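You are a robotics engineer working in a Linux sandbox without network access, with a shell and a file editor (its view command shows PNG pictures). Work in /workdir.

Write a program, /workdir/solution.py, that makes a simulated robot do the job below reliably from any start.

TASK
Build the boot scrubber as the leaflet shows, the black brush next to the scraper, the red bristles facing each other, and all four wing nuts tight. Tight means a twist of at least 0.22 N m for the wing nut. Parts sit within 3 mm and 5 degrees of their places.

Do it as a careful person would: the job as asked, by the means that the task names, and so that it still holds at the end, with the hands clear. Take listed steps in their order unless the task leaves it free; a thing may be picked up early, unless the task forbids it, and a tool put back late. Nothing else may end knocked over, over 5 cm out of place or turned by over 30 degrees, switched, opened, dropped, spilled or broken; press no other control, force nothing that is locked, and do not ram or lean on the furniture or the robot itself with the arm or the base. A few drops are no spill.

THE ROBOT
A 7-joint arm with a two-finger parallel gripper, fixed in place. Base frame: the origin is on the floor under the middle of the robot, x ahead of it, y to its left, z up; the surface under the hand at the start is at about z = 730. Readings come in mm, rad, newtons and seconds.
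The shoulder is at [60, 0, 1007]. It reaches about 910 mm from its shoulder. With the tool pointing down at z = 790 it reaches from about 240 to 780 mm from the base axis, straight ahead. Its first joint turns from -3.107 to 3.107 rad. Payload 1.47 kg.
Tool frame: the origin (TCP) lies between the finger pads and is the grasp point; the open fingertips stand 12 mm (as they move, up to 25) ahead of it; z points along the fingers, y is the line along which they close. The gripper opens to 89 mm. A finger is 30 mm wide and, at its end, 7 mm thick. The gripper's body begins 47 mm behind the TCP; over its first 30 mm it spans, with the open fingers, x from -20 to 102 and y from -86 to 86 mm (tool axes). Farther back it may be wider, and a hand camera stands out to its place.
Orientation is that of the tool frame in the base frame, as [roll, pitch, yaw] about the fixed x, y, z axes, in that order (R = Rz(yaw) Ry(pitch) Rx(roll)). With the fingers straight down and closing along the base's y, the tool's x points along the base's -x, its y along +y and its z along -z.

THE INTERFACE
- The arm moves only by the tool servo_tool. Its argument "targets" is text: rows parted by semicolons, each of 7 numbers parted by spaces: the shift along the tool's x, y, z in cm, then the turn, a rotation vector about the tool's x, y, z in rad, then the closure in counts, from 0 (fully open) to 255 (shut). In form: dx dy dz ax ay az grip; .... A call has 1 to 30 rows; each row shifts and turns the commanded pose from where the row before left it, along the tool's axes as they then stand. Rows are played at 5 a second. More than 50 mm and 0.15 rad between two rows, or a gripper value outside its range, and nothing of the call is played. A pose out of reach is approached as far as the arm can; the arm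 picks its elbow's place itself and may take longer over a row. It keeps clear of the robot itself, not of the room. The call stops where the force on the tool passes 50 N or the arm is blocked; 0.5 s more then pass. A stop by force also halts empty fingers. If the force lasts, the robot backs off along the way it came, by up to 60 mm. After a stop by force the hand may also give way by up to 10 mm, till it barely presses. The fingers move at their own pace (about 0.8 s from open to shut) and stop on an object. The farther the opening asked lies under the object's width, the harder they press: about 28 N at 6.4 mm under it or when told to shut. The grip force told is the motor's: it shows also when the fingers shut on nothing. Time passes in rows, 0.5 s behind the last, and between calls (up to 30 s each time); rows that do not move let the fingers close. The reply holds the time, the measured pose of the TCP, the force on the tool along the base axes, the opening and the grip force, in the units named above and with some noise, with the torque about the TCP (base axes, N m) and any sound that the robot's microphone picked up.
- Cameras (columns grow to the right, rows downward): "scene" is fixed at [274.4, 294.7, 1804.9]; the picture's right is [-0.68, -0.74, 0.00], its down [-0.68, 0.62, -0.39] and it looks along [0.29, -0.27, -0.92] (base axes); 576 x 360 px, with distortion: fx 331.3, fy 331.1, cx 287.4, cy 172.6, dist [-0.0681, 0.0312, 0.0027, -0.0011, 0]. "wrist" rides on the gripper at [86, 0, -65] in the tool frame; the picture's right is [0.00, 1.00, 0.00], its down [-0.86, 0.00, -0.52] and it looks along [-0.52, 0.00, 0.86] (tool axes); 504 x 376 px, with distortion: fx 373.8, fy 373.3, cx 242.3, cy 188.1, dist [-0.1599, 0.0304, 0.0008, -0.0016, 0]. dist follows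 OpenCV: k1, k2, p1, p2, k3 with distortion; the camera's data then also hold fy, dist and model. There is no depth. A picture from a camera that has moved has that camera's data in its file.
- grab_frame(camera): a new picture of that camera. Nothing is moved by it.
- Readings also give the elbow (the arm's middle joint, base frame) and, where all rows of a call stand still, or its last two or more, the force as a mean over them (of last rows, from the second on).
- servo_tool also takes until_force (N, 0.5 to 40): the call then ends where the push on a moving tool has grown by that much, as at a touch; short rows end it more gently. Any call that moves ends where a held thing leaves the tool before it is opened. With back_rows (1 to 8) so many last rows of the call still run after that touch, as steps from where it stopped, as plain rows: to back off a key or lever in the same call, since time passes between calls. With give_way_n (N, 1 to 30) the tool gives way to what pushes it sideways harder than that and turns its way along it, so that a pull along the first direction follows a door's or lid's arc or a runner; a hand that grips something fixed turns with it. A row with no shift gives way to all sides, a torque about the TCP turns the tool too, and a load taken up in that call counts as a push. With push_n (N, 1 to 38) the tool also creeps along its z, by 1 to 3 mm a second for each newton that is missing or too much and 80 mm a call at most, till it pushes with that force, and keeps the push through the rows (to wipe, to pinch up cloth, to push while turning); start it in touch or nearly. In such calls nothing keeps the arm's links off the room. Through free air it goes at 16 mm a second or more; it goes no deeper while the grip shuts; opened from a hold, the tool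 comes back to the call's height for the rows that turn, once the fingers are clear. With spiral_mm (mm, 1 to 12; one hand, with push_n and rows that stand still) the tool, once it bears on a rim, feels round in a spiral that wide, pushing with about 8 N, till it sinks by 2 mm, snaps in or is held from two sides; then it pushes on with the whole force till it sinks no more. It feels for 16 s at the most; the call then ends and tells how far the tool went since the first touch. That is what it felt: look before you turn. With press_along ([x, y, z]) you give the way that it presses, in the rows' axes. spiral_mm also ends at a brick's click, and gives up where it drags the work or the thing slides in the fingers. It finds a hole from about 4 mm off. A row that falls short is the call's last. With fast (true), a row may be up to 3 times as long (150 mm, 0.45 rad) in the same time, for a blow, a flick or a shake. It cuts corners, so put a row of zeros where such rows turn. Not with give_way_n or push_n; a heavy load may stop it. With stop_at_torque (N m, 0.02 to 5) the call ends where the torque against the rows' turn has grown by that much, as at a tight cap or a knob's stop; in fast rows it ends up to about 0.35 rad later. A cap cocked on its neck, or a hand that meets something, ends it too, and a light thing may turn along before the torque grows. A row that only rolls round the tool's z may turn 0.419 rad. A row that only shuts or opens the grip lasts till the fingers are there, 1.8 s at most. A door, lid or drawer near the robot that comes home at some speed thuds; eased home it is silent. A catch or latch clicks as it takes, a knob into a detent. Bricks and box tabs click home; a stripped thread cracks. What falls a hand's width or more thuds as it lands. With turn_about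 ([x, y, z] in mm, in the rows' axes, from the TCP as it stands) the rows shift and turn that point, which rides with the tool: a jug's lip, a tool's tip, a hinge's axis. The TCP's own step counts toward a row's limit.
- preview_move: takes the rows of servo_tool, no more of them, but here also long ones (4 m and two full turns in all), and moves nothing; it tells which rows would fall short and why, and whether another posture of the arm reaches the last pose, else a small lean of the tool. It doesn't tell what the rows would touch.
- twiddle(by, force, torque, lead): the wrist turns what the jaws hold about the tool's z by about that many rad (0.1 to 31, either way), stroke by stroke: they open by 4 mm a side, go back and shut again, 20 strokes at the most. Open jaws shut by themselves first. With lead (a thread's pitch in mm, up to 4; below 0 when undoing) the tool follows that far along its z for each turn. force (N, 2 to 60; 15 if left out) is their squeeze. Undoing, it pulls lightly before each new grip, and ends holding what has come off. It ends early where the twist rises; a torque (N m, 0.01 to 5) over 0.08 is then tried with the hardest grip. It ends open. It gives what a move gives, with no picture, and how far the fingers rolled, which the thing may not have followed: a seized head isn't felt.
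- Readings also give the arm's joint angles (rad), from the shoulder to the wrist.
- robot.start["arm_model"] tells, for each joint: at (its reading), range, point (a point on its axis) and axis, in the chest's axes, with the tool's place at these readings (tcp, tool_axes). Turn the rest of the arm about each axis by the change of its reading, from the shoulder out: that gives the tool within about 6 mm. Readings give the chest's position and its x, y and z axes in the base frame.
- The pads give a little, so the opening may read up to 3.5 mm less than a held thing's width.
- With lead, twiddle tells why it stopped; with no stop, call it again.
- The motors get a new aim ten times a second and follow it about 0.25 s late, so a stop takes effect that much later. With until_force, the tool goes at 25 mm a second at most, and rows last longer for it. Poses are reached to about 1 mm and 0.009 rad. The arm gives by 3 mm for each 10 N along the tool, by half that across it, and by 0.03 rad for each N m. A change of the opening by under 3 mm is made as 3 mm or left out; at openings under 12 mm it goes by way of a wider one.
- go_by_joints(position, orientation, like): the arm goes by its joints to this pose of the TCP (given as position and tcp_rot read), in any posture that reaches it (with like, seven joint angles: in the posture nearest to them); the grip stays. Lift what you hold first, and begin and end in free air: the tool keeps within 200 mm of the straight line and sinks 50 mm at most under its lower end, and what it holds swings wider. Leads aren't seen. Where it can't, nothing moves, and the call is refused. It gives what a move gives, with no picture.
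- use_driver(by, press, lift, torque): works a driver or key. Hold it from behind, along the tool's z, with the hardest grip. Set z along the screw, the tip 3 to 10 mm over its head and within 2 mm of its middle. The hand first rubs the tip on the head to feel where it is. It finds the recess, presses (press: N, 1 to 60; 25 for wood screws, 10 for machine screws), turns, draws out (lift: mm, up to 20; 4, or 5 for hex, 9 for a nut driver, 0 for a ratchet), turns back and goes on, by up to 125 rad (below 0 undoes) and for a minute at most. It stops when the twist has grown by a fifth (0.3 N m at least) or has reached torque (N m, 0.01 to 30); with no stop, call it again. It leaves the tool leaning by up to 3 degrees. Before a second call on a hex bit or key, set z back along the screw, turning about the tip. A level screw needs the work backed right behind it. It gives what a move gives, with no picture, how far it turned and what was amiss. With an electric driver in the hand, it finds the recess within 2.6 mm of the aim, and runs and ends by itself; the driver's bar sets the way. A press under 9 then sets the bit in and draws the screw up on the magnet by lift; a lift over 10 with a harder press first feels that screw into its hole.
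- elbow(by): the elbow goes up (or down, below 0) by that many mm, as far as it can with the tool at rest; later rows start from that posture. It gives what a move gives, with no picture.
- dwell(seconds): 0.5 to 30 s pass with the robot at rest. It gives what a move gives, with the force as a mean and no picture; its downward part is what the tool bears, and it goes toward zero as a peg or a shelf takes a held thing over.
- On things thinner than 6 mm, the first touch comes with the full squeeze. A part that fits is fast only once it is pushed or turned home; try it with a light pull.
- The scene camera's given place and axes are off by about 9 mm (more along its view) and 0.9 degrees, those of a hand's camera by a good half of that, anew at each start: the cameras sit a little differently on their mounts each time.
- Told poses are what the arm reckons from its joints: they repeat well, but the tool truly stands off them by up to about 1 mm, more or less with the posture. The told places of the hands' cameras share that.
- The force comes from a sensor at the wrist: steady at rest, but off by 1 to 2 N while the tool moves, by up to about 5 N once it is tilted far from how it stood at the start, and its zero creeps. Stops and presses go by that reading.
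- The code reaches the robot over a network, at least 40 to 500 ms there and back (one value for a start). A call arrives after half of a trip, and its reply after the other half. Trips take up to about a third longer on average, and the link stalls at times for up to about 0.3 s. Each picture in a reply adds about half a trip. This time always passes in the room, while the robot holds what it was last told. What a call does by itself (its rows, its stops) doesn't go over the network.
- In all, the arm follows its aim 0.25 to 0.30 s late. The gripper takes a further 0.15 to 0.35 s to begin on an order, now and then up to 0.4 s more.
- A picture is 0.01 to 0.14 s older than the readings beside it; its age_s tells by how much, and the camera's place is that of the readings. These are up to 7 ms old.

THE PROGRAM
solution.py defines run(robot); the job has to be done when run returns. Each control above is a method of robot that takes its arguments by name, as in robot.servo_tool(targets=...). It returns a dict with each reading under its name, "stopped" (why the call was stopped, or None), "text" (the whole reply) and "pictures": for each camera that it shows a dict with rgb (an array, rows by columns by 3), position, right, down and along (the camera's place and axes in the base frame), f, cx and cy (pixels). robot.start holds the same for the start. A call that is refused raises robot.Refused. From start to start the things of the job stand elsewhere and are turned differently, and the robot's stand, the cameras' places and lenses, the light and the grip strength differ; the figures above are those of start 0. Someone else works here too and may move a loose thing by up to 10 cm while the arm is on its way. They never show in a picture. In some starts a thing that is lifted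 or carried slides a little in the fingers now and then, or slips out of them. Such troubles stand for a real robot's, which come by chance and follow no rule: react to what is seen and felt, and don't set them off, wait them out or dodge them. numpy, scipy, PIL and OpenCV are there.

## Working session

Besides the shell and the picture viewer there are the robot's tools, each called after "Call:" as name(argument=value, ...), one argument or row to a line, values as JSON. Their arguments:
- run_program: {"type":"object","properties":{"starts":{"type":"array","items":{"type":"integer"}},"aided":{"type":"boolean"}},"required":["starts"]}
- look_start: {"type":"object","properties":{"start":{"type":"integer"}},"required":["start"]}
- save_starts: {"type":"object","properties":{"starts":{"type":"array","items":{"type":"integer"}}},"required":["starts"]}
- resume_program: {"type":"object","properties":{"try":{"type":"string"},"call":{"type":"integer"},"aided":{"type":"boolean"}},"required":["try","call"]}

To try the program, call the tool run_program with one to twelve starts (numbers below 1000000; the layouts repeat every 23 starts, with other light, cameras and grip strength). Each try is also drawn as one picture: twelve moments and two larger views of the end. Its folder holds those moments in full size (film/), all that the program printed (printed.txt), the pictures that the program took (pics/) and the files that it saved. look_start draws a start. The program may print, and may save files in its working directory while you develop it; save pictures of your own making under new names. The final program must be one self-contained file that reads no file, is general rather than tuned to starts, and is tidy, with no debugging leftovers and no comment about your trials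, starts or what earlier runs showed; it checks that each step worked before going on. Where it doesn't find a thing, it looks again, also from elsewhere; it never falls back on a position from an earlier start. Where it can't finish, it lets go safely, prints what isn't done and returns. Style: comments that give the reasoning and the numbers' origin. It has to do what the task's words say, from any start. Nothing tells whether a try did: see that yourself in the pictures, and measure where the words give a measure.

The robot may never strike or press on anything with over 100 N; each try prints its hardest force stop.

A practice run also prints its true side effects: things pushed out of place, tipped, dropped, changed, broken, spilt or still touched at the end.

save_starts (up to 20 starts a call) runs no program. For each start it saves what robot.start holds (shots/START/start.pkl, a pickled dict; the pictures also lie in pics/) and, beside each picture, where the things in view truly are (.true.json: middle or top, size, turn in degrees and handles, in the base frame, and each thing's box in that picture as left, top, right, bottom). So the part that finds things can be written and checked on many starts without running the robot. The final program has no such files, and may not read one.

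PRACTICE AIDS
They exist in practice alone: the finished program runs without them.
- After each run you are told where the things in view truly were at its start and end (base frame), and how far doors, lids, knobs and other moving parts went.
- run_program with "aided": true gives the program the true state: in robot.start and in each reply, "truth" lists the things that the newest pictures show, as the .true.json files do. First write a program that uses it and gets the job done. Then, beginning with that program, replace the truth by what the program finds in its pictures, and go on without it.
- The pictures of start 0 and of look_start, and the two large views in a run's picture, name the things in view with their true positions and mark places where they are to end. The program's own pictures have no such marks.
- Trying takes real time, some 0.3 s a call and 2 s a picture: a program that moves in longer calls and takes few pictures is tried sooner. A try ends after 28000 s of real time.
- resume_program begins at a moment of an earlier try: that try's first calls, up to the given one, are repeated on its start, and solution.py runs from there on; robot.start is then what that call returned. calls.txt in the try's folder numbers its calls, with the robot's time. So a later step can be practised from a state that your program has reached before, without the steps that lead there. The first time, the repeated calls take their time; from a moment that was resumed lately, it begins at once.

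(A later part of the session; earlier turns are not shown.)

Call:
run_program(
  starts=[3013,3014,3015,3016,3017,3018,3019,3020,3021,3022,3023,3024],
)

```text
start 3013: the program ran to its end; ended at 1175 s after 572 calls; force stops 0; side effects: none; picture: runs/046_start3013/film.png
truly, at the start (base frame, mm): black sole brush middle [802.0, -286.0, 760.0], turned 32.0 degrees; brown sole brush middle [706.0, -309.0, 760.0], turned -90.0 degrees; brown sole brush middle [634.0, -309.0, 760.0], turned -90.0 degrees; mud scraper middle [573.0, -309.0, 766.0], turned -90.0 degrees; side brush middle [698.0, 338.0, 758.0], turned -90.0 degrees; clamp strip middle [698.0, 163.0, 751.0], turned -90.0 degrees; side brush middle [698.0, 246.0, 758.0], turned -90.0 degrees; clamp strip middle [698.0, -181.0, 751.0], turned -90.0 degrees; spacer tube middle [552.0, 324.0, 759.0], turned -169.0 degrees; spacer tube middle [533.0, 290.0, 759.0], turned -90.0 degrees; spacer tube middle [524.0, 27.0, 759.0], turned -95.0 degrees; spacer tube middle [571.0, 246.0, 759.0], turned -4.0 degrees; wing nut middle [432.0, -208.0, 738.0], turned 16.0 degrees; wing nut middle [483.0, -239.0, 739.0], turned 168.0 degrees; wing nut middle [449.0, -323.0, 738.0], turned 27.0 degrees; wing nut middle [467.0, -380.0, 738.0], turned -81.0 degrees
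truly, at the end (base frame, mm): black sole brush middle [623.0, -8.0, 767.0], turned 90.0 degrees; brown sole brush middle [747.0, -9.0, 767.0], turned -90.0 degrees; brown sole brush middle [685.0, -8.0, 767.0], turned 90.0 degrees; mud scraper middle [575.0, -8.0, 773.0], turned -90.0 degrees; side brush middle [686.0, -87.0, 801.0], turned 90.0 degrees; clamp strip middle [686.0, 83.0, 819.0], turned -90.0 degrees; side brush middle [685.0, 70.0, 801.0], turned -90.0 degrees; clamp strip middle [685.0, -101.0, 819.0], turned -90.0 degrees; spacer tube middle [752.0, -101.0, 766.0], turned 144.0 degrees; spacer tube middle [617.0, -100.0, 766.0], turned -126.0 degrees; spacer tube middle [617.0, 84.0, 766.0], turned -75.0 degrees; spacer tube middle [753.0, 83.0, 766.0], turned -22.0 degrees; wing nut middle [617.0, -101.0, 831.0], turned 122.0 degrees; wing nut middle [753.0, -101.0, 831.0], turned 123.0 degrees; wing nut middle [617.0, 83.0, 831.0], turned 154.0 degrees; wing nut middle [753.0, 83.0, 831.0], turned 135.0 degrees
Starting over on building in a wing nut: the fingers closed to 15.2 mm.
The boot scrubber is built. Its wing nuts hold 0.52, 0.55, 0.52, 0.50 N m.

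start 3014: the program ran to its end; ended at 1254 s after 637 calls; force stops 0; side effects: none; picture: runs/046_start3014/film.png
truly, at the start (base frame, mm): black sole brush middle [778.0, -359.0, 760.0], turned -90.0 degrees; brown sole brush middle [706.0, -359.0, 760.0], turned -90.0 degrees; brown sole brush middle [634.0, -359.0, 760.0], turned -90.0 degrees; mud scraper middle [573.0, -359.0, 766.0], turned -90.0 degrees; side brush middle [698.0, 288.0, 758.0], turned -90.0 degrees; clamp strip middle [698.0, 113.0, 751.0], turned -90.0 degrees; side brush middle [726.0, 206.0, 758.0], turned -90.0 degrees; clamp strip middle [698.0, -231.0, 751.0], turned -90.0 degrees; spacer tube middle [592.0, 359.0, 739.0], turned -7.0 degrees; spacer tube middle [459.0, 306.0, 739.0], turned -80.0 degrees; spacer tube middle [576.0, 223.0, 759.0], turned -116.0 degrees; spacer tube middle [465.0, 173.0, 748.0], turned -105.0 degrees; wing nut middle [477.0, -111.0, 738.0], turned -40.0 degrees; wing nut middle [445.0, -269.0, 738.0], turned -138.0 degrees; wing nut middle [454.0, -341.0, 738.0], turned 82.0 degrees; wing nut middle [500.0, -421.0, 749.0], turned -41.0 degrees
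truly, at the end (base frame, mm): black sole brush middle [623.0, -59.0, 767.0], turned -90.0 degrees; brown sole brush middle [747.0, -59.0, 767.0], turned -90.0 degrees; brown sole brush middle [685.0, -58.0, 767.0], turned -90.0 degrees; mud scraper middle [575.0, -58.0, 773.0], turned -90.0 degrees; side brush middle [686.0, -137.0, 801.0], turned 90.0 degrees; clamp strip middle [686.0, 33.0, 819.0], turned -90.0 degrees; side brush middle [685.0, 19.0, 801.0], turned -90.0 degrees; clamp strip middle [685.0, -151.0, 819.0], turned -90.0 degrees; spacer tube middle [753.0, -151.0, 766.0], turned -105.0 degrees; spacer tube middle [617.0, -151.0, 766.0], turned -136.0 degrees; spacer tube middle [753.0, 33.0, 766.0], turned -147.0 degrees; spacer tube middle [617.0, 33.0, 766.0], turned -133.0 degrees; wing nut middle [617.0, 33.0, 831.0], turned 139.0 degrees; wing nut middle [617.0, -151.0, 831.0], turned 121.0 degrees; wing nut middle [753.0, 33.0, 831.0], turned -42.0 degrees; wing nut middle [753.0, -151.0, 831.0], turned 98.0 degrees
The boot scrubber is built. Its wing nuts hold 0.44, 0.40, 0.52, 0.54 N m.

start 3015: the program ran to its end; ended at 1409 s after 666 calls; force stops 0; side effects: none; picture: runs/046_start3015/film.png
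truly, at the start (base frame, mm): black sole brush middle [778.0, -259.0, 760.0], turned -90.0 degrees; brown sole brush middle [706.0, -259.0, 760.0], turned -90.0 degrees; brown sole brush middle [634.0, -259.0, 760.0], turned -90.0 degrees; mud scraper middle [573.0, -259.0, 766.0], turned -90.0 degrees; side brush middle [698.0, 388.0, 758.0], turned -90.0 degrees; clamp strip middle [698.0, 213.0, 751.0], turned -90.0 degrees; side brush middle [698.0, 296.0, 758.0], turned -90.0 degrees; clamp strip middle [698.0, -131.0, 751.0], turned -90.0 degrees; spacer tube middle [467.0, 333.0, 739.0], turned -95.0 degrees; spacer tube middle [591.0, 459.0, 739.0], turned 179.0 degrees; spacer tube middle [462.0, 293.0, 739.0], turned 94.0 degrees; spacer tube middle [544.0, 258.0, 759.0], turned 21.0 degrees; wing nut middle [525.0, -17.0, 749.0], turned -166.0 degrees; wing nut middle [438.0, -101.0, 738.0], turned -131.0 degrees; wing nut middle [499.0, -254.0, 749.0], turned 33.0 degrees; wing nut middle [503.0, -316.0, 749.0], turned -144.0 degrees
truly, at the end (base frame, mm): black sole brush middle [623.0, 41.0, 767.0], turned 90.0 degrees; brown sole brush middle [747.0, 41.0, 767.0], turned 90.0 degrees; brown sole brush middle [685.0, 42.0, 767.0], turned 90.0 degrees; mud scraper middle [575.0, 41.0, 773.0], turned -90.0 degrees; side brush middle [686.0, -37.0, 801.0], turned 90.0 degrees; clamp strip middle [686.0, 134.0, 819.0], turned -90.0 degrees; side brush middle [686.0, 120.0, 801.0], turned -90.0 degrees; clamp strip middle [686.0, -50.0, 819.0], turned -90.0 degrees; spacer tube middle [617.0, -50.0, 766.0], turned 37.0 degrees; spacer tube middle [753.0, -51.0, 766.0], turned -124.0 degrees; spacer tube middle [753.0, 133.0, 766.0], turned 57.0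 degrees; spacer tube middle [617.0, 133.0, 766.0], turned 0.0 degrees; wing nut middle [617.0, 133.0, 831.0], turned 153.0 degrees; wing nut middle [617.0, -51.0, 831.0], turned 141.0 degrees; wing nut middle [753.0, -51.0, 831.0], turned 140.0 degrees; wing nut middle [753.0, 133.0, 831.0], turned 91.0 degrees
Starting over on building in a brown sole brush: a move was stopped (stopped in row 5: the held thing left the tool; the commanded pose is now the measured one).
The boot scrubber is built. Its wing nuts hold 0.55, 0.43, 0.41, 0.47 N m.

start 3016: the program ran to its end; ended at 1275 s after 583 calls; force stops 0; side effects: none; picture: runs/046_start3016/film.png
truly, at the start (base frame, mm): black sole brush middle [778.0, -409.0, 760.0], turned -90.0 degrees; brown sole brush middle [706.0, -409.0, 760.0], turned -90.0 degrees; brown sole brush middle [634.0, -409.0, 760.0], turned -90.0 degrees; mud scraper middle [573.0, -409.0, 766.0], turned -90.0 degrees; side brush middle [698.0, 238.0, 758.0], turned -90.0 degrees; clamp strip middle [698.0, 63.0, 751.0], turned -90.0 degrees; side brush middle [698.0, 146.0, 758.0], turned -90.0 degrees; clamp strip middle [698.0, -281.0, 751.0], turned -90.0 degrees; spacer tube middle [499.0, 268.0, 759.0], turned 24.0 degrees; spacer tube middle [465.0, 236.0, 739.0], turned -97.0 degrees; spacer tube middle [444.0, 124.0, 748.0], turned 2.0 degrees; spacer tube middle [435.0, -45.0, 748.0], turned -12.0 degrees; wing nut middle [456.0, -370.0, 738.0], turned 111.0 degrees; wing nut middle [538.0, -385.0, 749.0], turned 65.0 degrees; wing nut middle [425.0, -422.0, 738.0], turned -27.0 degrees; wing nut middle [518.0, -468.0, 751.0], turned -90.0 degrees
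truly, at the end (base frame, mm): black sole brush middle [623.0, -109.0, 767.0], turned -90.0 degrees; brown sole brush middle [747.0, -109.0, 767.0], turned -90.0 degrees; brown sole brush middle [685.0, -108.0, 767.0], turned -90.0 degrees; mud scraper middle [575.0, -108.0, 773.0], turned -90.0 degrees; side brush middle [686.0, -187.0, 801.0], turned 90.0 degrees; clamp strip middle [685.0, -16.0, 819.0], turned 90.0 degrees; side brush middle [686.0, -30.0, 801.0], turned -90.0 degrees; clamp strip middle [686.0, -200.0, 819.0], turned -90.0 degrees; spacer tube middle [753.0, -17.0, 766.0], turned -10.0 degrees; spacer tube middle [753.0, -200.0, 766.0], turned 148.0 degrees; spacer tube middle [617.0, -16.0, 766.0], turned -16.0 degrees; spacer tube middle [617.0, -200.0, 766.0], turned -28.0 degrees; wing nut middle [617.0, -16.0, 831.0], turned 142.0 degrees; wing nut middle [753.0, -201.0, 831.0], turned 124.0 degrees; wing nut middle [753.0, -17.0, 831.0], turned 139.0 degrees; wing nut middle [617.0, -200.0, 831.0], turned -54.0 degrees
Starting over on building in a spacer tube: it is not where it was.
The boot scrubber is built. Its wing nuts hold 0.47, 0.38, 0.47, 0.53 N m.

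start 3017: the program ran to its end; ended at 1278 s after 644 calls; force stops 0; side effects: none; picture: runs/046_start3017/film.png
truly, at the start (base frame, mm): black sole brush middle [778.0, -409.0, 760.0], turned -90.0 degrees; brown sole brush middle [717.0, -386.0, 760.0], turned 96.0 degrees; brown sole brush middle [634.0, -409.0, 760.0], turned -90.0 degrees; mud scraper middle [573.0, -409.0, 766.0], turned -90.0 degrees; side brush middle [698.0, 238.0, 758.0], turned -90.0 degrees; clamp strip middle [698.0, 63.0, 751.0], turned -90.0 degrees; side brush middle [698.0, 146.0, 758.0], turned -90.0 degrees; clamp strip middle [698.0, -281.0, 751.0], turned -90.0 degrees; spacer tube middle [461.0, 194.0, 739.0], turned 85.0 degrees; spacer tube middle [553.0, 309.0, 739.0], turned -179.0 degrees; spacer tube middle [504.0, 14.0, 759.0], turned 167.0 degrees; spacer tube middle [454.0, 13.0, 748.0], turned 78.0 degrees; wing nut middle [460.0, -162.0, 738.0], turned 134.0 degrees; wing nut middle [499.0, -323.0, 749.0], turned 175.0 degrees; wing nut middle [488.0, -377.0, 741.0], turned 83.0 degrees; wing nut middle [496.0, -458.0, 749.0], turned 127.0 degrees
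truly, at the end (base frame, mm): black sole brush middle [624.0, -108.0, 767.0], turned -90.0 degrees; brown sole brush middle [748.0, -108.0, 767.0], turned 90.0 degrees; brown sole brush middle [686.0, -108.0, 767.0], turned 90.0 degrees; mud scraper middle [575.0, -108.0, 773.0], turned -90.0 degrees; side brush middle [686.0, -187.0, 801.0], turned 90.0 degrees; clamp strip middle [686.0, -16.0, 819.0], turned 90.0 degrees; side brush middle [686.0, -30.0, 801.0], turned -90.0 degrees; clamp strip middle [685.0, -201.0, 819.0], turned -90.0 degrees; spacer tube middle [754.0, -17.0, 766.0], turned 63.0 degrees; spacer tube middle [753.0, -200.0, 766.0], turned 12.0 degrees; spacer tube middle [617.0, -201.0, 766.0], turned 137.0 degrees; spacer tube middle [618.0, -17.0, 766.0], turned 67.0 degrees; wing nut middle [617.0, -17.0, 831.0], turned 143.0 degrees; wing nut middle [617.0, -201.0, 831.0], turned 124.0 degrees; wing nut middle [753.0, -17.0, 831.0], turned -40.0 degrees; wing nut middle [753.0, -201.0, 831.0], turned 123.0 degrees
Starting over on building in a spacer tube: it is not where it was.
Starting over on building in a wing nut: it is not where it was.
Starting over on building in a wing nut: a move was stopped (the held thing left the tool; the commanded pose is now the measured one).
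The boot scrubber is built. Its wing nuts hold 0.46, 0.51, 0.42, 0.52 N m.

start 3018: the program ran to its end; ended at 1703 s after 772 calls; force stops 1, the hardest at 50 N; side effects: none; picture: runs/046_start3018/film.png
truly, at the start (base frame, mm): black sole brush middle [789.0, -338.0, 760.0], turned -118.0 degrees; brown sole brush middle [706.0, -359.0, 760.0], turned -90.0 degrees; brown sole brush middle [634.0, -359.0, 760.0], turned -90.0 degrees; mud scraper middle [573.0, -359.0, 766.0], turned -90.0 degrees; side brush middle [698.0, 288.0, 758.0], turned -90.0 degrees; clamp strip middle [698.0, 113.0, 751.0], turned -90.0 degrees; side brush middle [698.0, 196.0, 758.0], turned -90.0 degrees; clamp strip middle [698.0, -231.0, 751.0], turned -90.0 degrees; spacer tube middle [578.0, 257.0, 759.0], turned 92.0 degrees; spacer tube middle [533.0, 240.0, 759.0], turned -90.0 degrees; spacer tube middle [434.0, 104.0, 748.0], turned 15.0 degrees; spacer tube middle [498.0, 7.0, 759.0], turned -155.0 degrees; wing nut middle [522.0, -134.0, 749.0], turned -180.0 degrees; wing nut middle [474.0, -234.0, 737.0], turned -117.0 degrees; wing nut middle [528.0, -376.0, 749.0], turned -121.0 degrees; wing nut middle [442.0, -401.0, 738.0], turned -67.0 degrees
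truly, at the end (base frame, mm): black sole brush middle [623.0, -58.0, 767.0], turned -90.0 degrees; brown sole brush middle [747.0, -59.0, 767.0], turned -90.0 degrees; brown sole brush middle [685.0, -58.0, 767.0], turned -90.0 degrees; mud scraper middle [575.0, -59.0, 773.0], turned -90.0 degrees; side brush middle [685.0, -138.0, 801.0], turned 90.0 degrees; clamp strip middle [686.0, 33.0, 819.0], turned -90.0 degrees; side brush middle [686.0, 19.0, 801.0], turned -90.0 degrees; clamp strip middle [686.0, -150.0, 820.0], turned -91.0 degrees; spacer tube middle [753.0, -150.0, 766.0], turned 48.0 degrees; spacer tube middle [753.0, 33.0, 766.0], turned -105.0 degrees; spacer tube middle [617.0, 33.0, 766.0], turned -29.0 degrees; spacer tube middle [618.0, -151.0, 766.0], turned -180.0 degrees; wing nut middle [753.0, 33.0, 831.0], turned -43.0 degrees; wing nut middle [617.0, -151.0, 832.0], turned -108.0 degrees; wing nut middle [753.0, -151.0, 831.0], turned 154.0 degrees; wing nut middle [617.0, 33.0, 831.0], turned -43.0 degrees
Starting over on building in a wing nut: a move was stopped (the held thing left the tool; the commanded pose is now the measured one).
Starting over on building in a wing nut: a move was stopped (stopped in row 7: the held thing left the tool; the commanded pose is now the measured one).
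Starting over on building in a wing nut: a move was stopped (stopped in row 6: the held thing left the tool; the commanded pose is now the measured one).
Starting over on building in a wing nut: it is not where it was.
Starting over on building in a wing nut: a move was stopped (the held thing left the tool; the commanded pose is now the measured one).
The boot scrubber is built. Its wing nuts hold 0.65, 0.55, 0.53, 0.43 N m.

start 3019: the program ran to its end; ended at 1203 s after 609 calls; force stops 0; side effects: none; picture: runs/046_start3019/film.png
truly, at the start (base frame, mm): black sole brush middle [779.0, -393.0, 760.0], turned -87.0 degrees; brown sole brush middle [706.0, -359.0, 760.0], turned -90.0 degrees; brown sole brush middle [634.0, -359.0, 760.0], turned -90.0 degrees; mud scraper middle [573.0, -359.0, 766.0], turned -90.0 degrees; side brush middle [698.0, 288.0, 758.0], turned -90.0 degrees; clamp strip middle [698.0, 113.0, 751.0], turned -90.0 degrees; side brush middle [698.0, 196.0, 758.0], turned -90.0 degrees; clamp strip middle [698.0, -231.0, 751.0], turned -90.0 degrees; spacer tube middle [546.0, 257.0, 759.0], turned -147.0 degrees; spacer tube middle [466.0, 264.0, 739.0], turned 75.0 degrees; spacer tube middle [483.0, -14.0, 748.0], turned 45.0 degrees; spacer tube middle [456.0, 85.0, 748.0], turned 48.0 degrees; wing nut middle [472.0, -199.0, 738.0], turned -180.0 degrees; wing nut middle [458.0, -316.0, 738.0], turned 80.0 degrees; wing nut middle [466.0, -359.0, 738.0], turned 1.0 degrees; wing nut middle [518.0, -418.0, 751.0], turned -90.0 degrees
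truly, at the end (base frame, mm): black sole brush middle [623.0, -59.0, 767.0], turned -90.0 degrees; brown sole brush middle [747.0, -59.0, 767.0], turned -90.0 degrees; brown sole brush middle [685.0, -58.0, 767.0], turned -90.0 degrees; mud scraper middle [575.0, -59.0, 773.0], turned -90.0 degrees; side brush middle [686.0, -137.0, 801.0], turned 90.0 degrees; clamp strip middle [686.0, 33.0, 819.0], turned -90.0 degrees; side brush middle [686.0, 19.0, 801.0], turned -90.0 degrees; clamp strip middle [685.0, -151.0, 819.0], turned -90.0 degrees; spacer tube middle [753.0, 33.0, 766.0], turned -176.0 degrees; spacer tube middle [753.0, -151.0, 766.0], turned -56.0 degrees; spacer tube middle [617.0, -151.0, 766.0], turned 27.0 degrees; spacer tube middle [617.0, 33.0, 766.0], turned 33.0 degrees; wing nut middle [617.0, 33.0, 831.0], turned 142.0 degrees; wing nut middle [753.0, 33.0, 831.0], turned 138.0 degrees; wing nut middle [753.0, -151.0, 831.0], turned 123.0 degrees; wing nut middle [617.0, -151.0, 831.0], turned -54.0 degrees
The boot scrubber is built. Its wing nuts hold 0.49, 0.41, 0.51, 0.45 N m.

start 3020: the program ran to its end; ended at 1575 s after 792 calls; force stops 0; side effects: none; picture: runs/046_start3020/film.png
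truly, at the start (base frame, mm): black sole brush middle [820.0, -226.0, 759.0], turned 134.0 degrees; brown sole brush middle [706.0, -259.0, 760.0], turned -90.0 degrees; brown sole brush middle [634.0, -259.0, 760.0], turned -90.0 degrees; mud scraper middle [573.0, -259.0, 766.0], turned -90.0 degrees; side brush middle [698.0, 388.0, 758.0], turned -90.0 degrees; clamp strip middle [698.0, 213.0, 751.0], turned -90.0 degrees; side brush middle [698.0, 296.0, 758.0], turned -90.0 degrees; clamp strip middle [698.0, -131.0, 751.0], turned -90.0 degrees; spacer tube middle [562.0, 462.0, 739.0], turned 6.0 degrees; spacer tube middle [578.0, 337.0, 759.0], turned 58.0 degrees; spacer tube middle [443.0, 261.0, 748.0], turned 3.0 degrees; spacer tube middle [494.0, 324.0, 759.0], turned 109.0 degrees; wing nut middle [424.0, -123.0, 738.0], turned 158.0 degrees; wing nut middle [477.0, -143.0, 738.0], turned -100.0 degrees; wing nut middle [460.0, -233.0, 738.0], turned 150.0 degrees; wing nut middle [465.0, -293.0, 738.0], turned -154.0 degrees
truly, at the end (base frame, mm): black sole brush middle [623.0, 41.0, 767.0], turned -90.0 degrees; brown sole brush middle [747.0, 41.0, 767.0], turned 90.0 degrees; brown sole brush middle [685.0, 41.0, 767.0], turned -90.0 degrees; mud scraper middle [575.0, 41.0, 773.0], turned -90.0 degrees; side brush middle [686.0, -37.0, 801.0], turned 90.0 degrees; clamp strip middle [686.0, 133.0, 819.0], turned -90.0 degrees; side brush middle [686.0, 119.0, 801.0], turned -90.0 degrees; clamp strip middle [686.0, -50.0, 819.0], turned -90.0 degrees; spacer tube middle [753.0, 133.0, 766.0], turned -10.0 degrees; spacer tube middle [753.0, -51.0, 766.0], turned 45.0 degrees; spacer tube middle [617.0, 133.0, 766.0], turned -10.0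 degrees; spacer tube middle [617.0, -50.0, 766.0], turned 67.0 degrees; wing nut middle [617.0, 133.0, 831.0], turned -26.0 degrees; wing nut middle [753.0, 133.0, 831.0], turned -27.0 degrees; wing nut middle [617.0, -51.0, 831.0], turned 138.0 degrees; wing nut middle [753.0, -51.0, 831.0], turned 136.0 degrees
Starting over on building in a wing nut: a move was stopped (stopped in row 5: the held thing left the tool; the commanded pose is now the measured one).
Starting over on building in a wing nut: a move was stopped (stopped in row 6: the held thing left the tool; the commanded pose is now the measured one).
Starting over on building in a wing nut: a move was stopped (stopped in row 5: the held thing left the tool; the commanded pose is now the measured one).
Starting over on building in a wing nut: the hand cannot get at it.
Starting over on building in a wing nut: the fingers closed to 0.0 mm.
Starting over on building in a wing nut: a move was stopped (stopped in row 5: the held thing left the tool; the commanded pose is now the measured one).
Starting over on building in a wing nut: the fingers closed to 3.7 mm.
Starting over on building in a wing nut: the fingers closed to 0.0 mm.
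Starting over on building in a wing nut: it is not where it was.
Starting over on building in a wing nut: the fingers closed to 3.7 mm.
The boot scrubber is built. Its wing nuts hold 0.44, 0.52, 0.45, 0.49 N m.

start 3021: the program ran to its end; ended at 1592 s after 756 calls; force stops 0; side effects: none; picture: runs/046_start3021/film.png
truly, at the start (base frame, mm): black sole brush middle [831.0, -184.0, 755.0], turned -93.0 degrees; brown sole brush middle [706.0, -159.0, 760.0], turned -90.0 degrees; brown sole brush middle [634.0, -159.0, 760.0], turned -90.0 degrees; mud scraper middle [573.0, -159.0, 766.0], turned -90.0 degrees; side brush middle [698.0, 487.0, 758.0], turned -90.0 degrees; clamp strip middle [698.0, 313.0, 751.0], turned -90.0 degrees; side brush middle [659.0, 398.0, 758.0], turned -101.0 degrees; clamp strip middle [698.0, -31.0, 751.0], turned -90.0 degrees; spacer tube middle [574.0, 471.0, 759.0], turned 12.0 degrees; spacer tube middle [468.0, 500.0, 739.0], turned 100.0 degrees; spacer tube middle [466.0, 232.0, 739.0], turned 92.0 degrees; spacer tube middle [494.0, 300.0, 759.0], turned 146.0 degrees; wing nut middle [473.0, 3.0, 738.0], turned 120.0 degrees; wing nut middle [544.0, -49.0, 749.0], turned -20.0 degrees; wing nut middle [484.0, -165.0, 740.0], turned -81.0 degrees; wing nut middle [475.0, -212.0, 738.0], turned -14.0 degrees
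truly, at the end (base frame, mm): black sole brush middle [623.0, 141.0, 767.0], turned -90.0 degrees; brown sole brush middle [747.0, 141.0, 767.0], turned -90.0 degrees; brown sole brush middle [685.0, 142.0, 767.0], turned 90.0 degrees; mud scraper middle [575.0, 141.0, 773.0], turned -90.0 degrees; side brush middle [686.0, 63.0, 801.0], turned 90.0 degrees; clamp strip middle [685.0, 233.0, 819.0], turned -90.0 degrees; side brush middle [686.0, 220.0, 801.0], turned -90.0 degrees; clamp strip middle [686.0, 49.0, 819.0], turned -90.0 degrees; spacer tube middle [617.0, 49.0, 766.0], turned -65.0 degrees; spacer tube middle [753.0, 233.0, 766.0], turned -51.0 degrees; spacer tube middle [752.0, 49.0, 766.0], turned 130.0 degrees; spacer tube middle [617.0, 233.0, 766.0], turned 126.0 degrees; wing nut middle [753.0, 233.0, 831.0], turned -57.0 degrees; wing nut middle [753.0, 49.0, 831.0], turned 140.0 degrees; wing nut middle [617.0, 233.0, 831.0], turned -8.0 degrees; wing nut middle [617.0, 49.0, 831.0], turned -41.0 degrees
Starting over on building in a brown sole brush: it is not where it was.
Starting over on building in a black sole brush: a move was stopped (stopped in row 5: the held thing left the tool; the commanded pose is now the measured one).
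Starting over on building in a clamp strip: the hand cannot get at it.
Starting over on building in a wing nut: the fingers closed to 15.1 mm.
Starting over on building in a wing nut: a move was stopped (stopped in row 3: the held thing left the tool; the commanded pose is now the measured one).
Starting over on building in a wing nut: a move was stopped (the held thing left the tool; the commanded pose is now the measured one).
The boot scrubber is built. Its wing nuts hold 0.43, 0.54, 0.43, 0.43 N m.

start 3022: the program ran to its end; ended at 1367 s after 587 calls; force stops 0; side effects: none; picture: runs/046_start3022/film.png
truly, at the start (base frame, mm): black sole brush middle [799.0, -347.0, 760.0], turned 53.0 degrees; brown sole brush middle [706.0, -309.0, 760.0], turned -90.0 degrees; brown sole brush middle [634.0, -309.0, 760.0], turned -90.0 degrees; mud scraper middle [573.0, -309.0, 766.0], turned -90.0 degrees; side brush middle [698.0, 338.0, 758.0], turned -90.0 degrees; clamp strip middle [698.0, 163.0, 751.0], turned -90.0 degrees; side brush middle [698.0, 246.0, 758.0], turned -90.0 degrees; clamp strip middle [698.0, -181.0, 751.0], turned -90.0 degrees; spacer tube middle [511.0, 332.0, 759.0], turned 81.0 degrees; spacer tube middle [573.0, 410.0, 739.0], turned 169.0 degrees; spacer tube middle [460.0, 258.0, 748.0], turned -136.0 degrees; spacer tube middle [459.0, 127.0, 748.0], turned -85.0 degrees; wing nut middle [434.0, -181.0, 738.0], turned -173.0 degrees; wing nut middle [470.0, -266.0, 738.0], turned 124.0 degrees; wing nut middle [433.0, -337.0, 738.0], turned -35.0 degrees; wing nut middle [518.0, -368.0, 751.0], turned -90.0 degrees
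truly, at the end (base frame, mm): black sole brush middle [623.0, -9.0, 767.0], turned 90.0 degrees; brown sole brush middle [747.0, -8.0, 767.0], turned -90.0 degrees; brown sole brush middle [685.0, -9.0, 767.0], turned -90.0 degrees; mud scraper middle [574.0, -9.0, 773.0], turned -90.0 degrees; side brush middle [685.0, -87.0, 801.0], turned 90.0 degrees; clamp strip middle [684.0, 83.0, 819.0], turned -90.0 degrees; side brush middle [685.0, 69.0, 801.0], turned -90.0 degrees; clamp strip middle [685.0, -101.0, 819.0], turned -90.0 degrees; spacer tube middle [752.0, 83.0, 766.0], turned 53.0 degrees; spacer tube middle [752.0, -101.0, 766.0], turned 146.0 degrees; spacer tube middle [617.0, -101.0, 766.0], turned -173.0 degrees; spacer tube middle [617.0, 83.0, 766.0], turned -89.0 degrees; wing nut middle [617.0, 83.0, 831.0], turned 153.0 degrees; wing nut middle [753.0, 83.0, 831.0], turned -45.0 degrees; wing nut middle [753.0, -101.0, 831.0], turned 124.0 degrees; wing nut middle [617.0, -101.0, 831.0], turned -59.0 degrees
Starting over on building in a brown sole brush: it is not where it was.
The boot scrubber is built. Its wing nuts hold 0.51, 0.46, 0.61, 0.50 N m.

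start 3023: the program ran to its end; ended at 1340 s after 641 calls; force stops 0; side effects: none; picture: runs/046_start3023/film.png
truly, at the start (base frame, mm): black sole brush middle [790.0, -349.0, 760.0], turned 64.0 degrees; brown sole brush middle [706.0, -359.0, 760.0], turned -90.0 degrees; brown sole brush middle [634.0, -359.0, 760.0], turned -90.0 degrees; mud scraper middle [573.0, -359.0, 766.0], turned -90.0 degrees; side brush middle [718.0, 304.0, 758.0], turned 90.0 degrees; clamp strip middle [698.0, 113.0, 751.0], turned -90.0 degrees; side brush middle [698.0, 196.0, 758.0], turned -90.0 degrees; clamp strip middle [698.0, -231.0, 751.0], turned -90.0 degrees; spacer tube middle [503.0, 284.0, 759.0], turned 157.0 degrees; spacer tube middle [550.0, 249.0, 759.0], turned 173.0 degrees; spacer tube middle [457.0, -23.0, 748.0], turned 108.0 degrees; spacer tube middle [429.0, 181.0, 748.0], turned 152.0 degrees; wing nut middle [508.0, -166.0, 749.0], turned 17.0 degrees; wing nut middle [449.0, -267.0, 738.0], turned 115.0 degrees; wing nut middle [509.0, -322.0, 749.0], turned -140.0 degrees; wing nut middle [430.0, -387.0, 738.0], turned 5.0 degrees
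truly, at the end (base frame, mm): black sole brush middle [623.0, -59.0, 767.0], turned 90.0 degrees; brown sole brush middle [747.0, -58.0, 767.0], turned -90.0 degrees; brown sole brush middle [685.0, -58.0, 767.0], turned -90.0 degrees; mud scraper middle [575.0, -58.0, 773.0], turned -90.0 degrees; side brush middle [686.0, -137.0, 801.0], turned 90.0 degrees; clamp strip middle [685.0, 34.0, 819.0], turned -90.0 degrees; side brush middle [685.0, 19.0, 801.0], turned -90.0 degrees; clamp strip middle [686.0, -150.0, 819.0], turned -90.0 degrees; spacer tube middle [753.0, -150.0, 766.0], turned 108.0 degrees; spacer tube middle [617.0, -151.0, 766.0], turned 145.0 degrees; spacer tube middle [753.0, 33.0, 766.0], turned 121.0 degrees; wing nut middle [753.0, 33.0, 831.0], turned -39.0 degrees; wing nut middle [617.0, -151.0, 831.0], turned 123.0 degrees; wing nut middle [753.0, -151.0, 831.0], turned 125.0 degrees; wing nut middle [617.0, 33.0, 831.0], turned 141.0 degrees; scrubber base middle [673.0, -59.0, 788.0], turned -90.0 degrees
Starting over on building in a wing nut: a move was stopped (stopped in row 5: the held thing left the tool; the commanded pose is now the measured one).
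The boot scrubber is built. Its wing nuts hold 0.41, 0.52, 0.48, 0.39 N m.

start 3024: the program ran to its end; ended at 1186 s after 589 calls; force stops 0; side effects: none; picture: runs/046_start3024/film.png
truly, at the start (base frame, mm): black sole brush middle [778.0, -309.0, 760.0], turned -90.0 degrees; brown sole brush middle [706.0, -309.0, 760.0], turned -90.0 degrees; brown sole brush middle [634.0, -309.0, 760.0], turned -90.0 degrees; mud scraper middle [573.0, -309.0, 766.0], turned -90.0 degrees; side brush middle [698.0, 338.0, 758.0], turned -90.0 degrees; clamp strip middle [698.0, 163.0, 751.0], turned -90.0 degrees; side brush middle [698.0, 246.0, 758.0], turned -90.0 degrees; clamp strip middle [698.0, -181.0, 751.0], turned -90.0 degrees; spacer tube middle [484.0, 408.0, 739.0], turned -177.0 degrees; spacer tube middle [533.0, 290.0, 759.0], turned -90.0 degrees; spacer tube middle [521.0, 25.0, 759.0], turned 79.0 degrees; spacer tube middle [432.0, 275.0, 748.0], turned -19.0 degrees; wing nut middle [497.0, -135.0, 749.0], turned -39.0 degrees; wing nut middle [434.0, -172.0, 738.0], turned 76.0 degrees; wing nut middle [454.0, -266.0, 738.0], turned -95.0 degrees; wing nut middle [431.0, -367.0, 738.0], turned 129.0 degrees
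truly, at the end (base frame, mm): black sole brush middle [623.0, -8.0, 767.0], turned 90.0 degrees; brown sole brush middle [747.0, -8.0, 767.0], turned -90.0 degrees; brown sole brush middle [685.0, -8.0, 767.0], turned -90.0 degrees; mud scraper middle [575.0, -8.0, 773.0], turned -90.0 degrees; side brush middle [686.0, -87.0, 801.0], turned 90.0 degrees; clamp strip middle [686.0, 84.0, 819.0], turned -90.0 degrees; side brush middle [686.0, 70.0, 801.0], turned -90.0 degrees; clamp strip middle [685.0, -101.0, 819.0], turned -90.0 degrees; spacer tube middle [753.0, -100.0, 766.0], turned 50.0 degrees; spacer tube middle [753.0, 83.0, 766.0], turned -108.0 degrees; spacer tube middle [617.0, -100.0, 766.0], turned 63.0 degrees; spacer tube middle [617.0, 84.0, 766.0], turned -50.0 degrees; wing nut middle [617.0, 83.0, 831.0], turned -26.0 degrees; wing nut middle [617.0, -101.0, 831.0], turned 122.0 degrees; wing nut middle [753.0, -100.0, 831.0], turned 124.0 degrees; wing nut middle [753.0, 84.0, 831.0], turned 139.0 degrees
Starting over on building in a wing nut: the fingers closed to 0.0 mm.
Starting over on building in a wing nut: a move was stopped (the held thing left the tool; the commanded pose is now the measured one).
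The boot scrubber is built. Its wing nuts hold 0.56, 0.42, 0.48, 0.52 N m.
```

```bash
cd /workdir/runs/046_start3018; ls pics | grep png | tr '\n' ' '; echo; ls film | tr '\n' ' '; echo; cat pics/$(ls pics | grep json | tail -1); echo; awk '{d=$2-p; p=$2; if($1>255) printf "%s:%s%.1f ", $1, substr($4,1,2), d}' calls.txt | cut -c1-5200
```

```text
000_scene.png 000_wrist.png 004_wrist.png 006_wrist.png 009_wrist.png 011_wrist.png 014_wrist.png 016_wrist.png 019_wrist.png 021_wrist.png 024_wrist.png 028_wrist.png 034_wrist.png 048_wrist.png 052_wrist.png 058_wrist.png 071_wrist.png 075_wrist.png 083_wrist.png 091_wrist.png 096_wrist.png 102_wrist.png 115_wrist.png 121_wrist.png 134_wrist.png 137_wrist.png 143_wrist.png 155_wrist.png 157_wrist.png 161_wrist.png 166_wrist.png 176_wrist.png 178_wrist.png 182_wrist.png 187_wrist.png 197_wrist.png 199_wrist.png 203_wrist.png 208_wrist.png 218_wrist.png 221_wrist.png 227_wrist.png 242_wrist.png 247_wrist.png 263_wrist.png 268_wrist.png 281_wrist.png 286_wrist.png 298_wrist.png 301_wrist.png 305_wrist.png 312_wrist.png 320_wrist.png 323_wrist.png 330_wrist.png 337_wrist.png 341_wrist.png 351_wrist.png 355_wrist.png 361_wrist.png 368_wrist.png 372_wrist.png 378_wrist.png 385_wrist.png 388_wrist.png 393_wrist.png 399_wrist.png 407_wrist.png 411_wrist.png 417_wrist.png 428_wrist.png 432_wrist.png 436_wrist.png 441_wrist.png 479_wrist.png 483_wrist.png 489_wrist.png 496_wrist.png 499_wrist.png 506_wrist.png 513_wrist.png 516_wrist.png 522_wrist.png 529_wrist.png 533_wrist.png 536_wrist.png 539_wrist.png 548_wrist.png 556_wrist.png 560_wrist.png 564_wrist.png 569_wrist.png 611_wrist.png 614_wrist.png 620_wrist.png 628_wrist.png 632_wrist.png 637_wrist.png 680_wrist.png 684_wrist.png 695_wrist.png 697_wrist.png 699_wrist.png 702_wrist.png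 708_wrist.png 715_wrist.png 719_wrist.png 723_wrist.png 729_wrist.png 737_wrist.png 740_wrist.png 745_wrist.png 800_wrist.png 809_wrist.png 818_wrist.png 828_wrist.png 
00_0s.png 01_70s.png 02_105s.png 03_169s.png 04_271s.png 05_424s.png 06_586s.png 07_804s.png 08_991s.png 09_1226s.png 10_1439s.png 11_1703s.png 
{"position": [774.6, -161.6, 1041.0], "right": [-0.2147, -0.9767, -0.0039], "down": [-0.9714, 0.2131, 0.1045], "along": [-0.1013, 0.0262, -0.9945], "f": 373.8, "cx": 242.3, "cy": 188.1, "fy": 373.3, "dist": [-0.1599, 0.0304, 0.0008, -0.0016, 0], "model": "radial", "age_s": 0.087}
256:go2.6 257:gr0.3 258:go2.7 259:se1.7 260:gr0.3 261:se2.9 262:se1.0 263:se1.7 264:gr0.3 265:se3.3 266:se2.5 267:se1.9 268:se2.1 269:go3.3 270:gr0.3 271:se2.2 272:se1.9 273:se2.4 274:se1.4 275:se1.9 276:se1.6 277:go3.4 278:gr0.3 279:go7.3 280:se1.6 281:gr0.3 282:se3.8 283:se2.5 284:se2.2 285:se1.8 286:se1.6 287:gr0.3 288:se2.1 289:se1.8 290:se2.4 291:se1.5 292:se1.8 293:go4.2 294:gr0.3 295:go2.3 296:se1.6 297:gr0.4 298:se3.2 299:se2.5 300:se2.4 301:se2.5 302:go4.3 303:se1.0 304:se1.5 305:se1.9 306:go3.6 307:gr0.3 308:go5.5 309:se2.2 310:gr0.3 311:se3.7 312:se1.6 313:se2.3 314:se1.6 315:go6.1 316:gr0.3 317:se3.0 318:se2.4 319:se2.5 320:se1.5 321:se1.8 322:go3.0 323:gr0.3 324:go2.3 325:se1.6 326:gr0.4 327:se3.4 328:se2.6 329:se1.7 330:se2.4 331:go4.3 332:gr0.3 333:se2.7 334:se1.0 335:se1.5 336:se1.6 337:se1.4 338:go3.7 339:gr0.3 340:go3.1 341:se1.6 342:gr0.3 343:se4.2 344:se1.0 345:se1.7 346:gr0.3 347:se5.2 348:se2.7 349:se2.0 350:se2.1 351:go2.5 352:gr0.3 353:se2.3 354:se1.9 355:se2.5 356:se1.5 357:se1.8 358:se1.6 359:go3.5 360:gr0.3 361:go2.6 362:se1.6 363:gr0.3 364:se3.3 365:se2.5 366:se2.0 367:se2.4 368:go4.3 369:gr0.3 370:se2.6 371:se1.9 372:se2.3 373:se1.6 374:se1.9 375:se1.9 376:go2.3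 377:go1.9 378:go1.9 379:gr0.4 380:go2.5 381:se2.0 382:gr0.3 383:se2.5 384:go2.6 385:se1.7 386:gr0.3 387:se3.4 388:se1.6 389:se1.9 390:go2.3 391:gr0.3 392:se1.4 393:se1.5 394:se3.3 395:se1.5 396:se1.4 397:se1.6 398:se4.9 399:se3.0 400:se4.8 401:se3.1 402:se4.8 403:se3.0 404:se4.9 405:se3.0 406:se4.9 407:se3.0 408:se5.1 409:se3.8 410:se4.8 411:se2.7 412:se4.9 413:se2.7 414:se4.9 415:se2.6 416:se4.8 417:se3.4 418:se1.6 419:se2.0 420:se1.5 421:se1.4 422:se1.5 423:se1.4 424:se1.6 425:se1.8 426:go2.7 427:gr0.3 428:go5.2 429:se1.8 430:gr0.3 431:se4.3 432:se2.1 433:se2.3 434:se1.6 435:go1.9 436:gr0.3 437:se2.1 438:se1.8 439:se2.2 440:se1.5 441:se1.8 442:go4.3 443:gr0.3 444:se2.8 445:se1.6 446:gr0.3 447:se6.4 448:se2.3 449:se2.2 450:se2.1 451:go3.0 452:gr0.3 453:se2.3 454:se1.8 455:se2.3 456:se1.4 457:se1.8 458:go2.9 459:gr0.3 460:go3.0 461:se1.6 462:gr0.4 463:se3.2 464:se2.8 465:se2.1 466:se2.5 467:go5.1 468:gr0.3 469:se2.4 470:se1.0 471:se1.5 472:se1.6 473:se1.9 474:go3.6 475:gr0.3 476:go4.2 477:se1.6 478:gr0.3 479:se3.0 480:go3.2 481:gr0.3 482:go3.9 483:se1.7 484:gr0.3 485:se3.4 486:se2.7 487:se2.1 488:se2.5 489:go3.0 490:go2.5 491:go2.6 492:gr0.3 493:se2.7 494:se1.8 495:se2.2 496:se1.4 497:se1.9 498:se1.9 499:go3.8 500:gr0.3 501:go5.6 502:se1.7 503:gr0.3 504:se2.9 505:go2.6 506:se1.6 507:gr0.3 508:se3.4 509:se1.7 510:se1.9 511:go3.7 512:gr0.5 513:se1.5 514:se1.4 515:se3.3 516:se1.4 517:se1.4 518:se2.1 519:se4.8 520:se3.0 521:se4.8 522:se3.5 523:se4.8 524:se3.5 525:se4.8 526:se3.4 527:se4.9 528:se3.4 529:se4.6 530:se3.1 531:se4.8 532:se3.4 533:se4.9 534:se3.5 535:se4.6 536:se3.0 537:se4.9 538:se3.0 539:se4.8 540:se3.0 541:se4.7 542:se2.8 543:se0.9 544:se2.1 545:se1.4 546:se1.5 547:se1.4 548:se1.4 549:se1.7 550:se1.5 551:go2.0 552:gr0.3 553:go2.3 554:se1.6 555:gr0.3 556:se3.4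 557:se2.4 558:se1.9 559:se2.3 560:go3.3 561:gr0.4 562:se2.4 563:se1.9 564:se1.9 565:se1.5 566:se1.8 567:se2.0 568:go3.6 569:gr0.3 570:go4.1 571:se1.9 572:gr0.3 573:se3.1 574:se1.7 575:se1.9 576:go3.4 577:gr0.3 578:se1.4 579:se1.5 580:se3.3 581:se1.4 582:se1.4 583:se1.7 584:se4.6 585:se3.4 586:se4.8 587:se3.1 588:se4.8 589:se2.7 590:se4.9 591:se3.0 592:se4.9 593:se3.4 594:se4.9 595:se3.4 596:se4.8 597:se3.4 598:se4.9 599:se3.4 600:se4.8 601:se3.1 602:se4.8 603:se3.0 604:se5.3 605:se3.0 606:se4.8 607:se2.6 608:se1.1 609:se1.9 610:se1.4 611:se1.4 612:se1.5 613:se1.4 614:se1.4 615:se2.1 616:se1.5 617:go3.2 618:gr0.3 619:se3.2 620:go4.2 621:se1.6 622:gr0.4 623:se3.3 624:se2.6 625:se2.0 626:se2.5 627:go3.5 628:go2.9 629:se1.1 630:se1.4 631:go2.4 632:gr0.3 633:se1.8 634:gr0.3 635:go2.1 636:gr0.3 637:go6.0 638:se1.6 639:gr0.3 640:se5.5 641:se2.6 642:se1.9 643:se2.1 644:go2.1 645:gr0.3 646:se2.2 647:se1.9 648:se2.4 649:se1.5 650:se1.8 651:go2.4 652:gr0.3 653:go6.5 654:se1.7 655:gr0.3 656:se2.7 657:go4.5 658:se1.7 659:gr0.3 660:se3.2 661:se2.4 662:se2.2 663:se2.4 664:go4.6 665:gr0.4 666:se2.6 667:se1.8 668:se2.4 669:se1.2 670:se1.8 671:se2.0 672:go3.9 673:gr0.3 674:go4.5 675:se1.9 676:gr0.3 677:se3.1 678:se1.7 679:se1.9 680:go3.7 681:gr0.3 682:se1.7 683:se1.4 684:se3.1 685:se1.5 686:se1.6 687:se1.6 688:se4.6 689:se3.1 690:se4.8 691:se3.4 692:se4.9 693:se3.4 694:se4.8 695:se3.9 696:se4.6 697:se3.0 698:se4.8 699:se3.5 700:se4.6 701:se3.9 702:se4.8 703:se3.5 704:se4.9 705:se3.5 706:se4.8 707:se3.0 708:se4.5 709:se2.6 710:se4.9 711:se1.5 712:se1.0 713:se2.1 714:se1.4 715:se1.4 716:se1.5 717:se1.4 718:se1.4 719:se1.4 720:se1.5 721:se1.4 722:se1.8 723:se1.5 724:se1.4 725:se1.5 726:se1.4 727:se1.4 728:se1.5 729:se1.4 730:se1.4 731:se2.6 732:se1.6 733:go2.5 734:gr0.3 735:go3.3 736:se1.6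 737:se1.9 738:se2.0 739:se1.4 740:se1.7 741:se1.5 742:go2.8 743:gr0.4 744:go2.3 745:se2.1 746:se1.9 747:se2.2 748:se1.4 749:se1.7 750:se1.5 751:go2.0 752:gr0.3 753:go2.5 754:se1.9 755:se1.8 756:se2.4 757:se1.5 758:se1.6 759:se1.6 760:go2.0 761:gr0.3 762:go2.3 763:se1.7 764:se2.0 765:se2.3 766:se1.4 767:se1.6 768:se1.8 769:se2.3 
```

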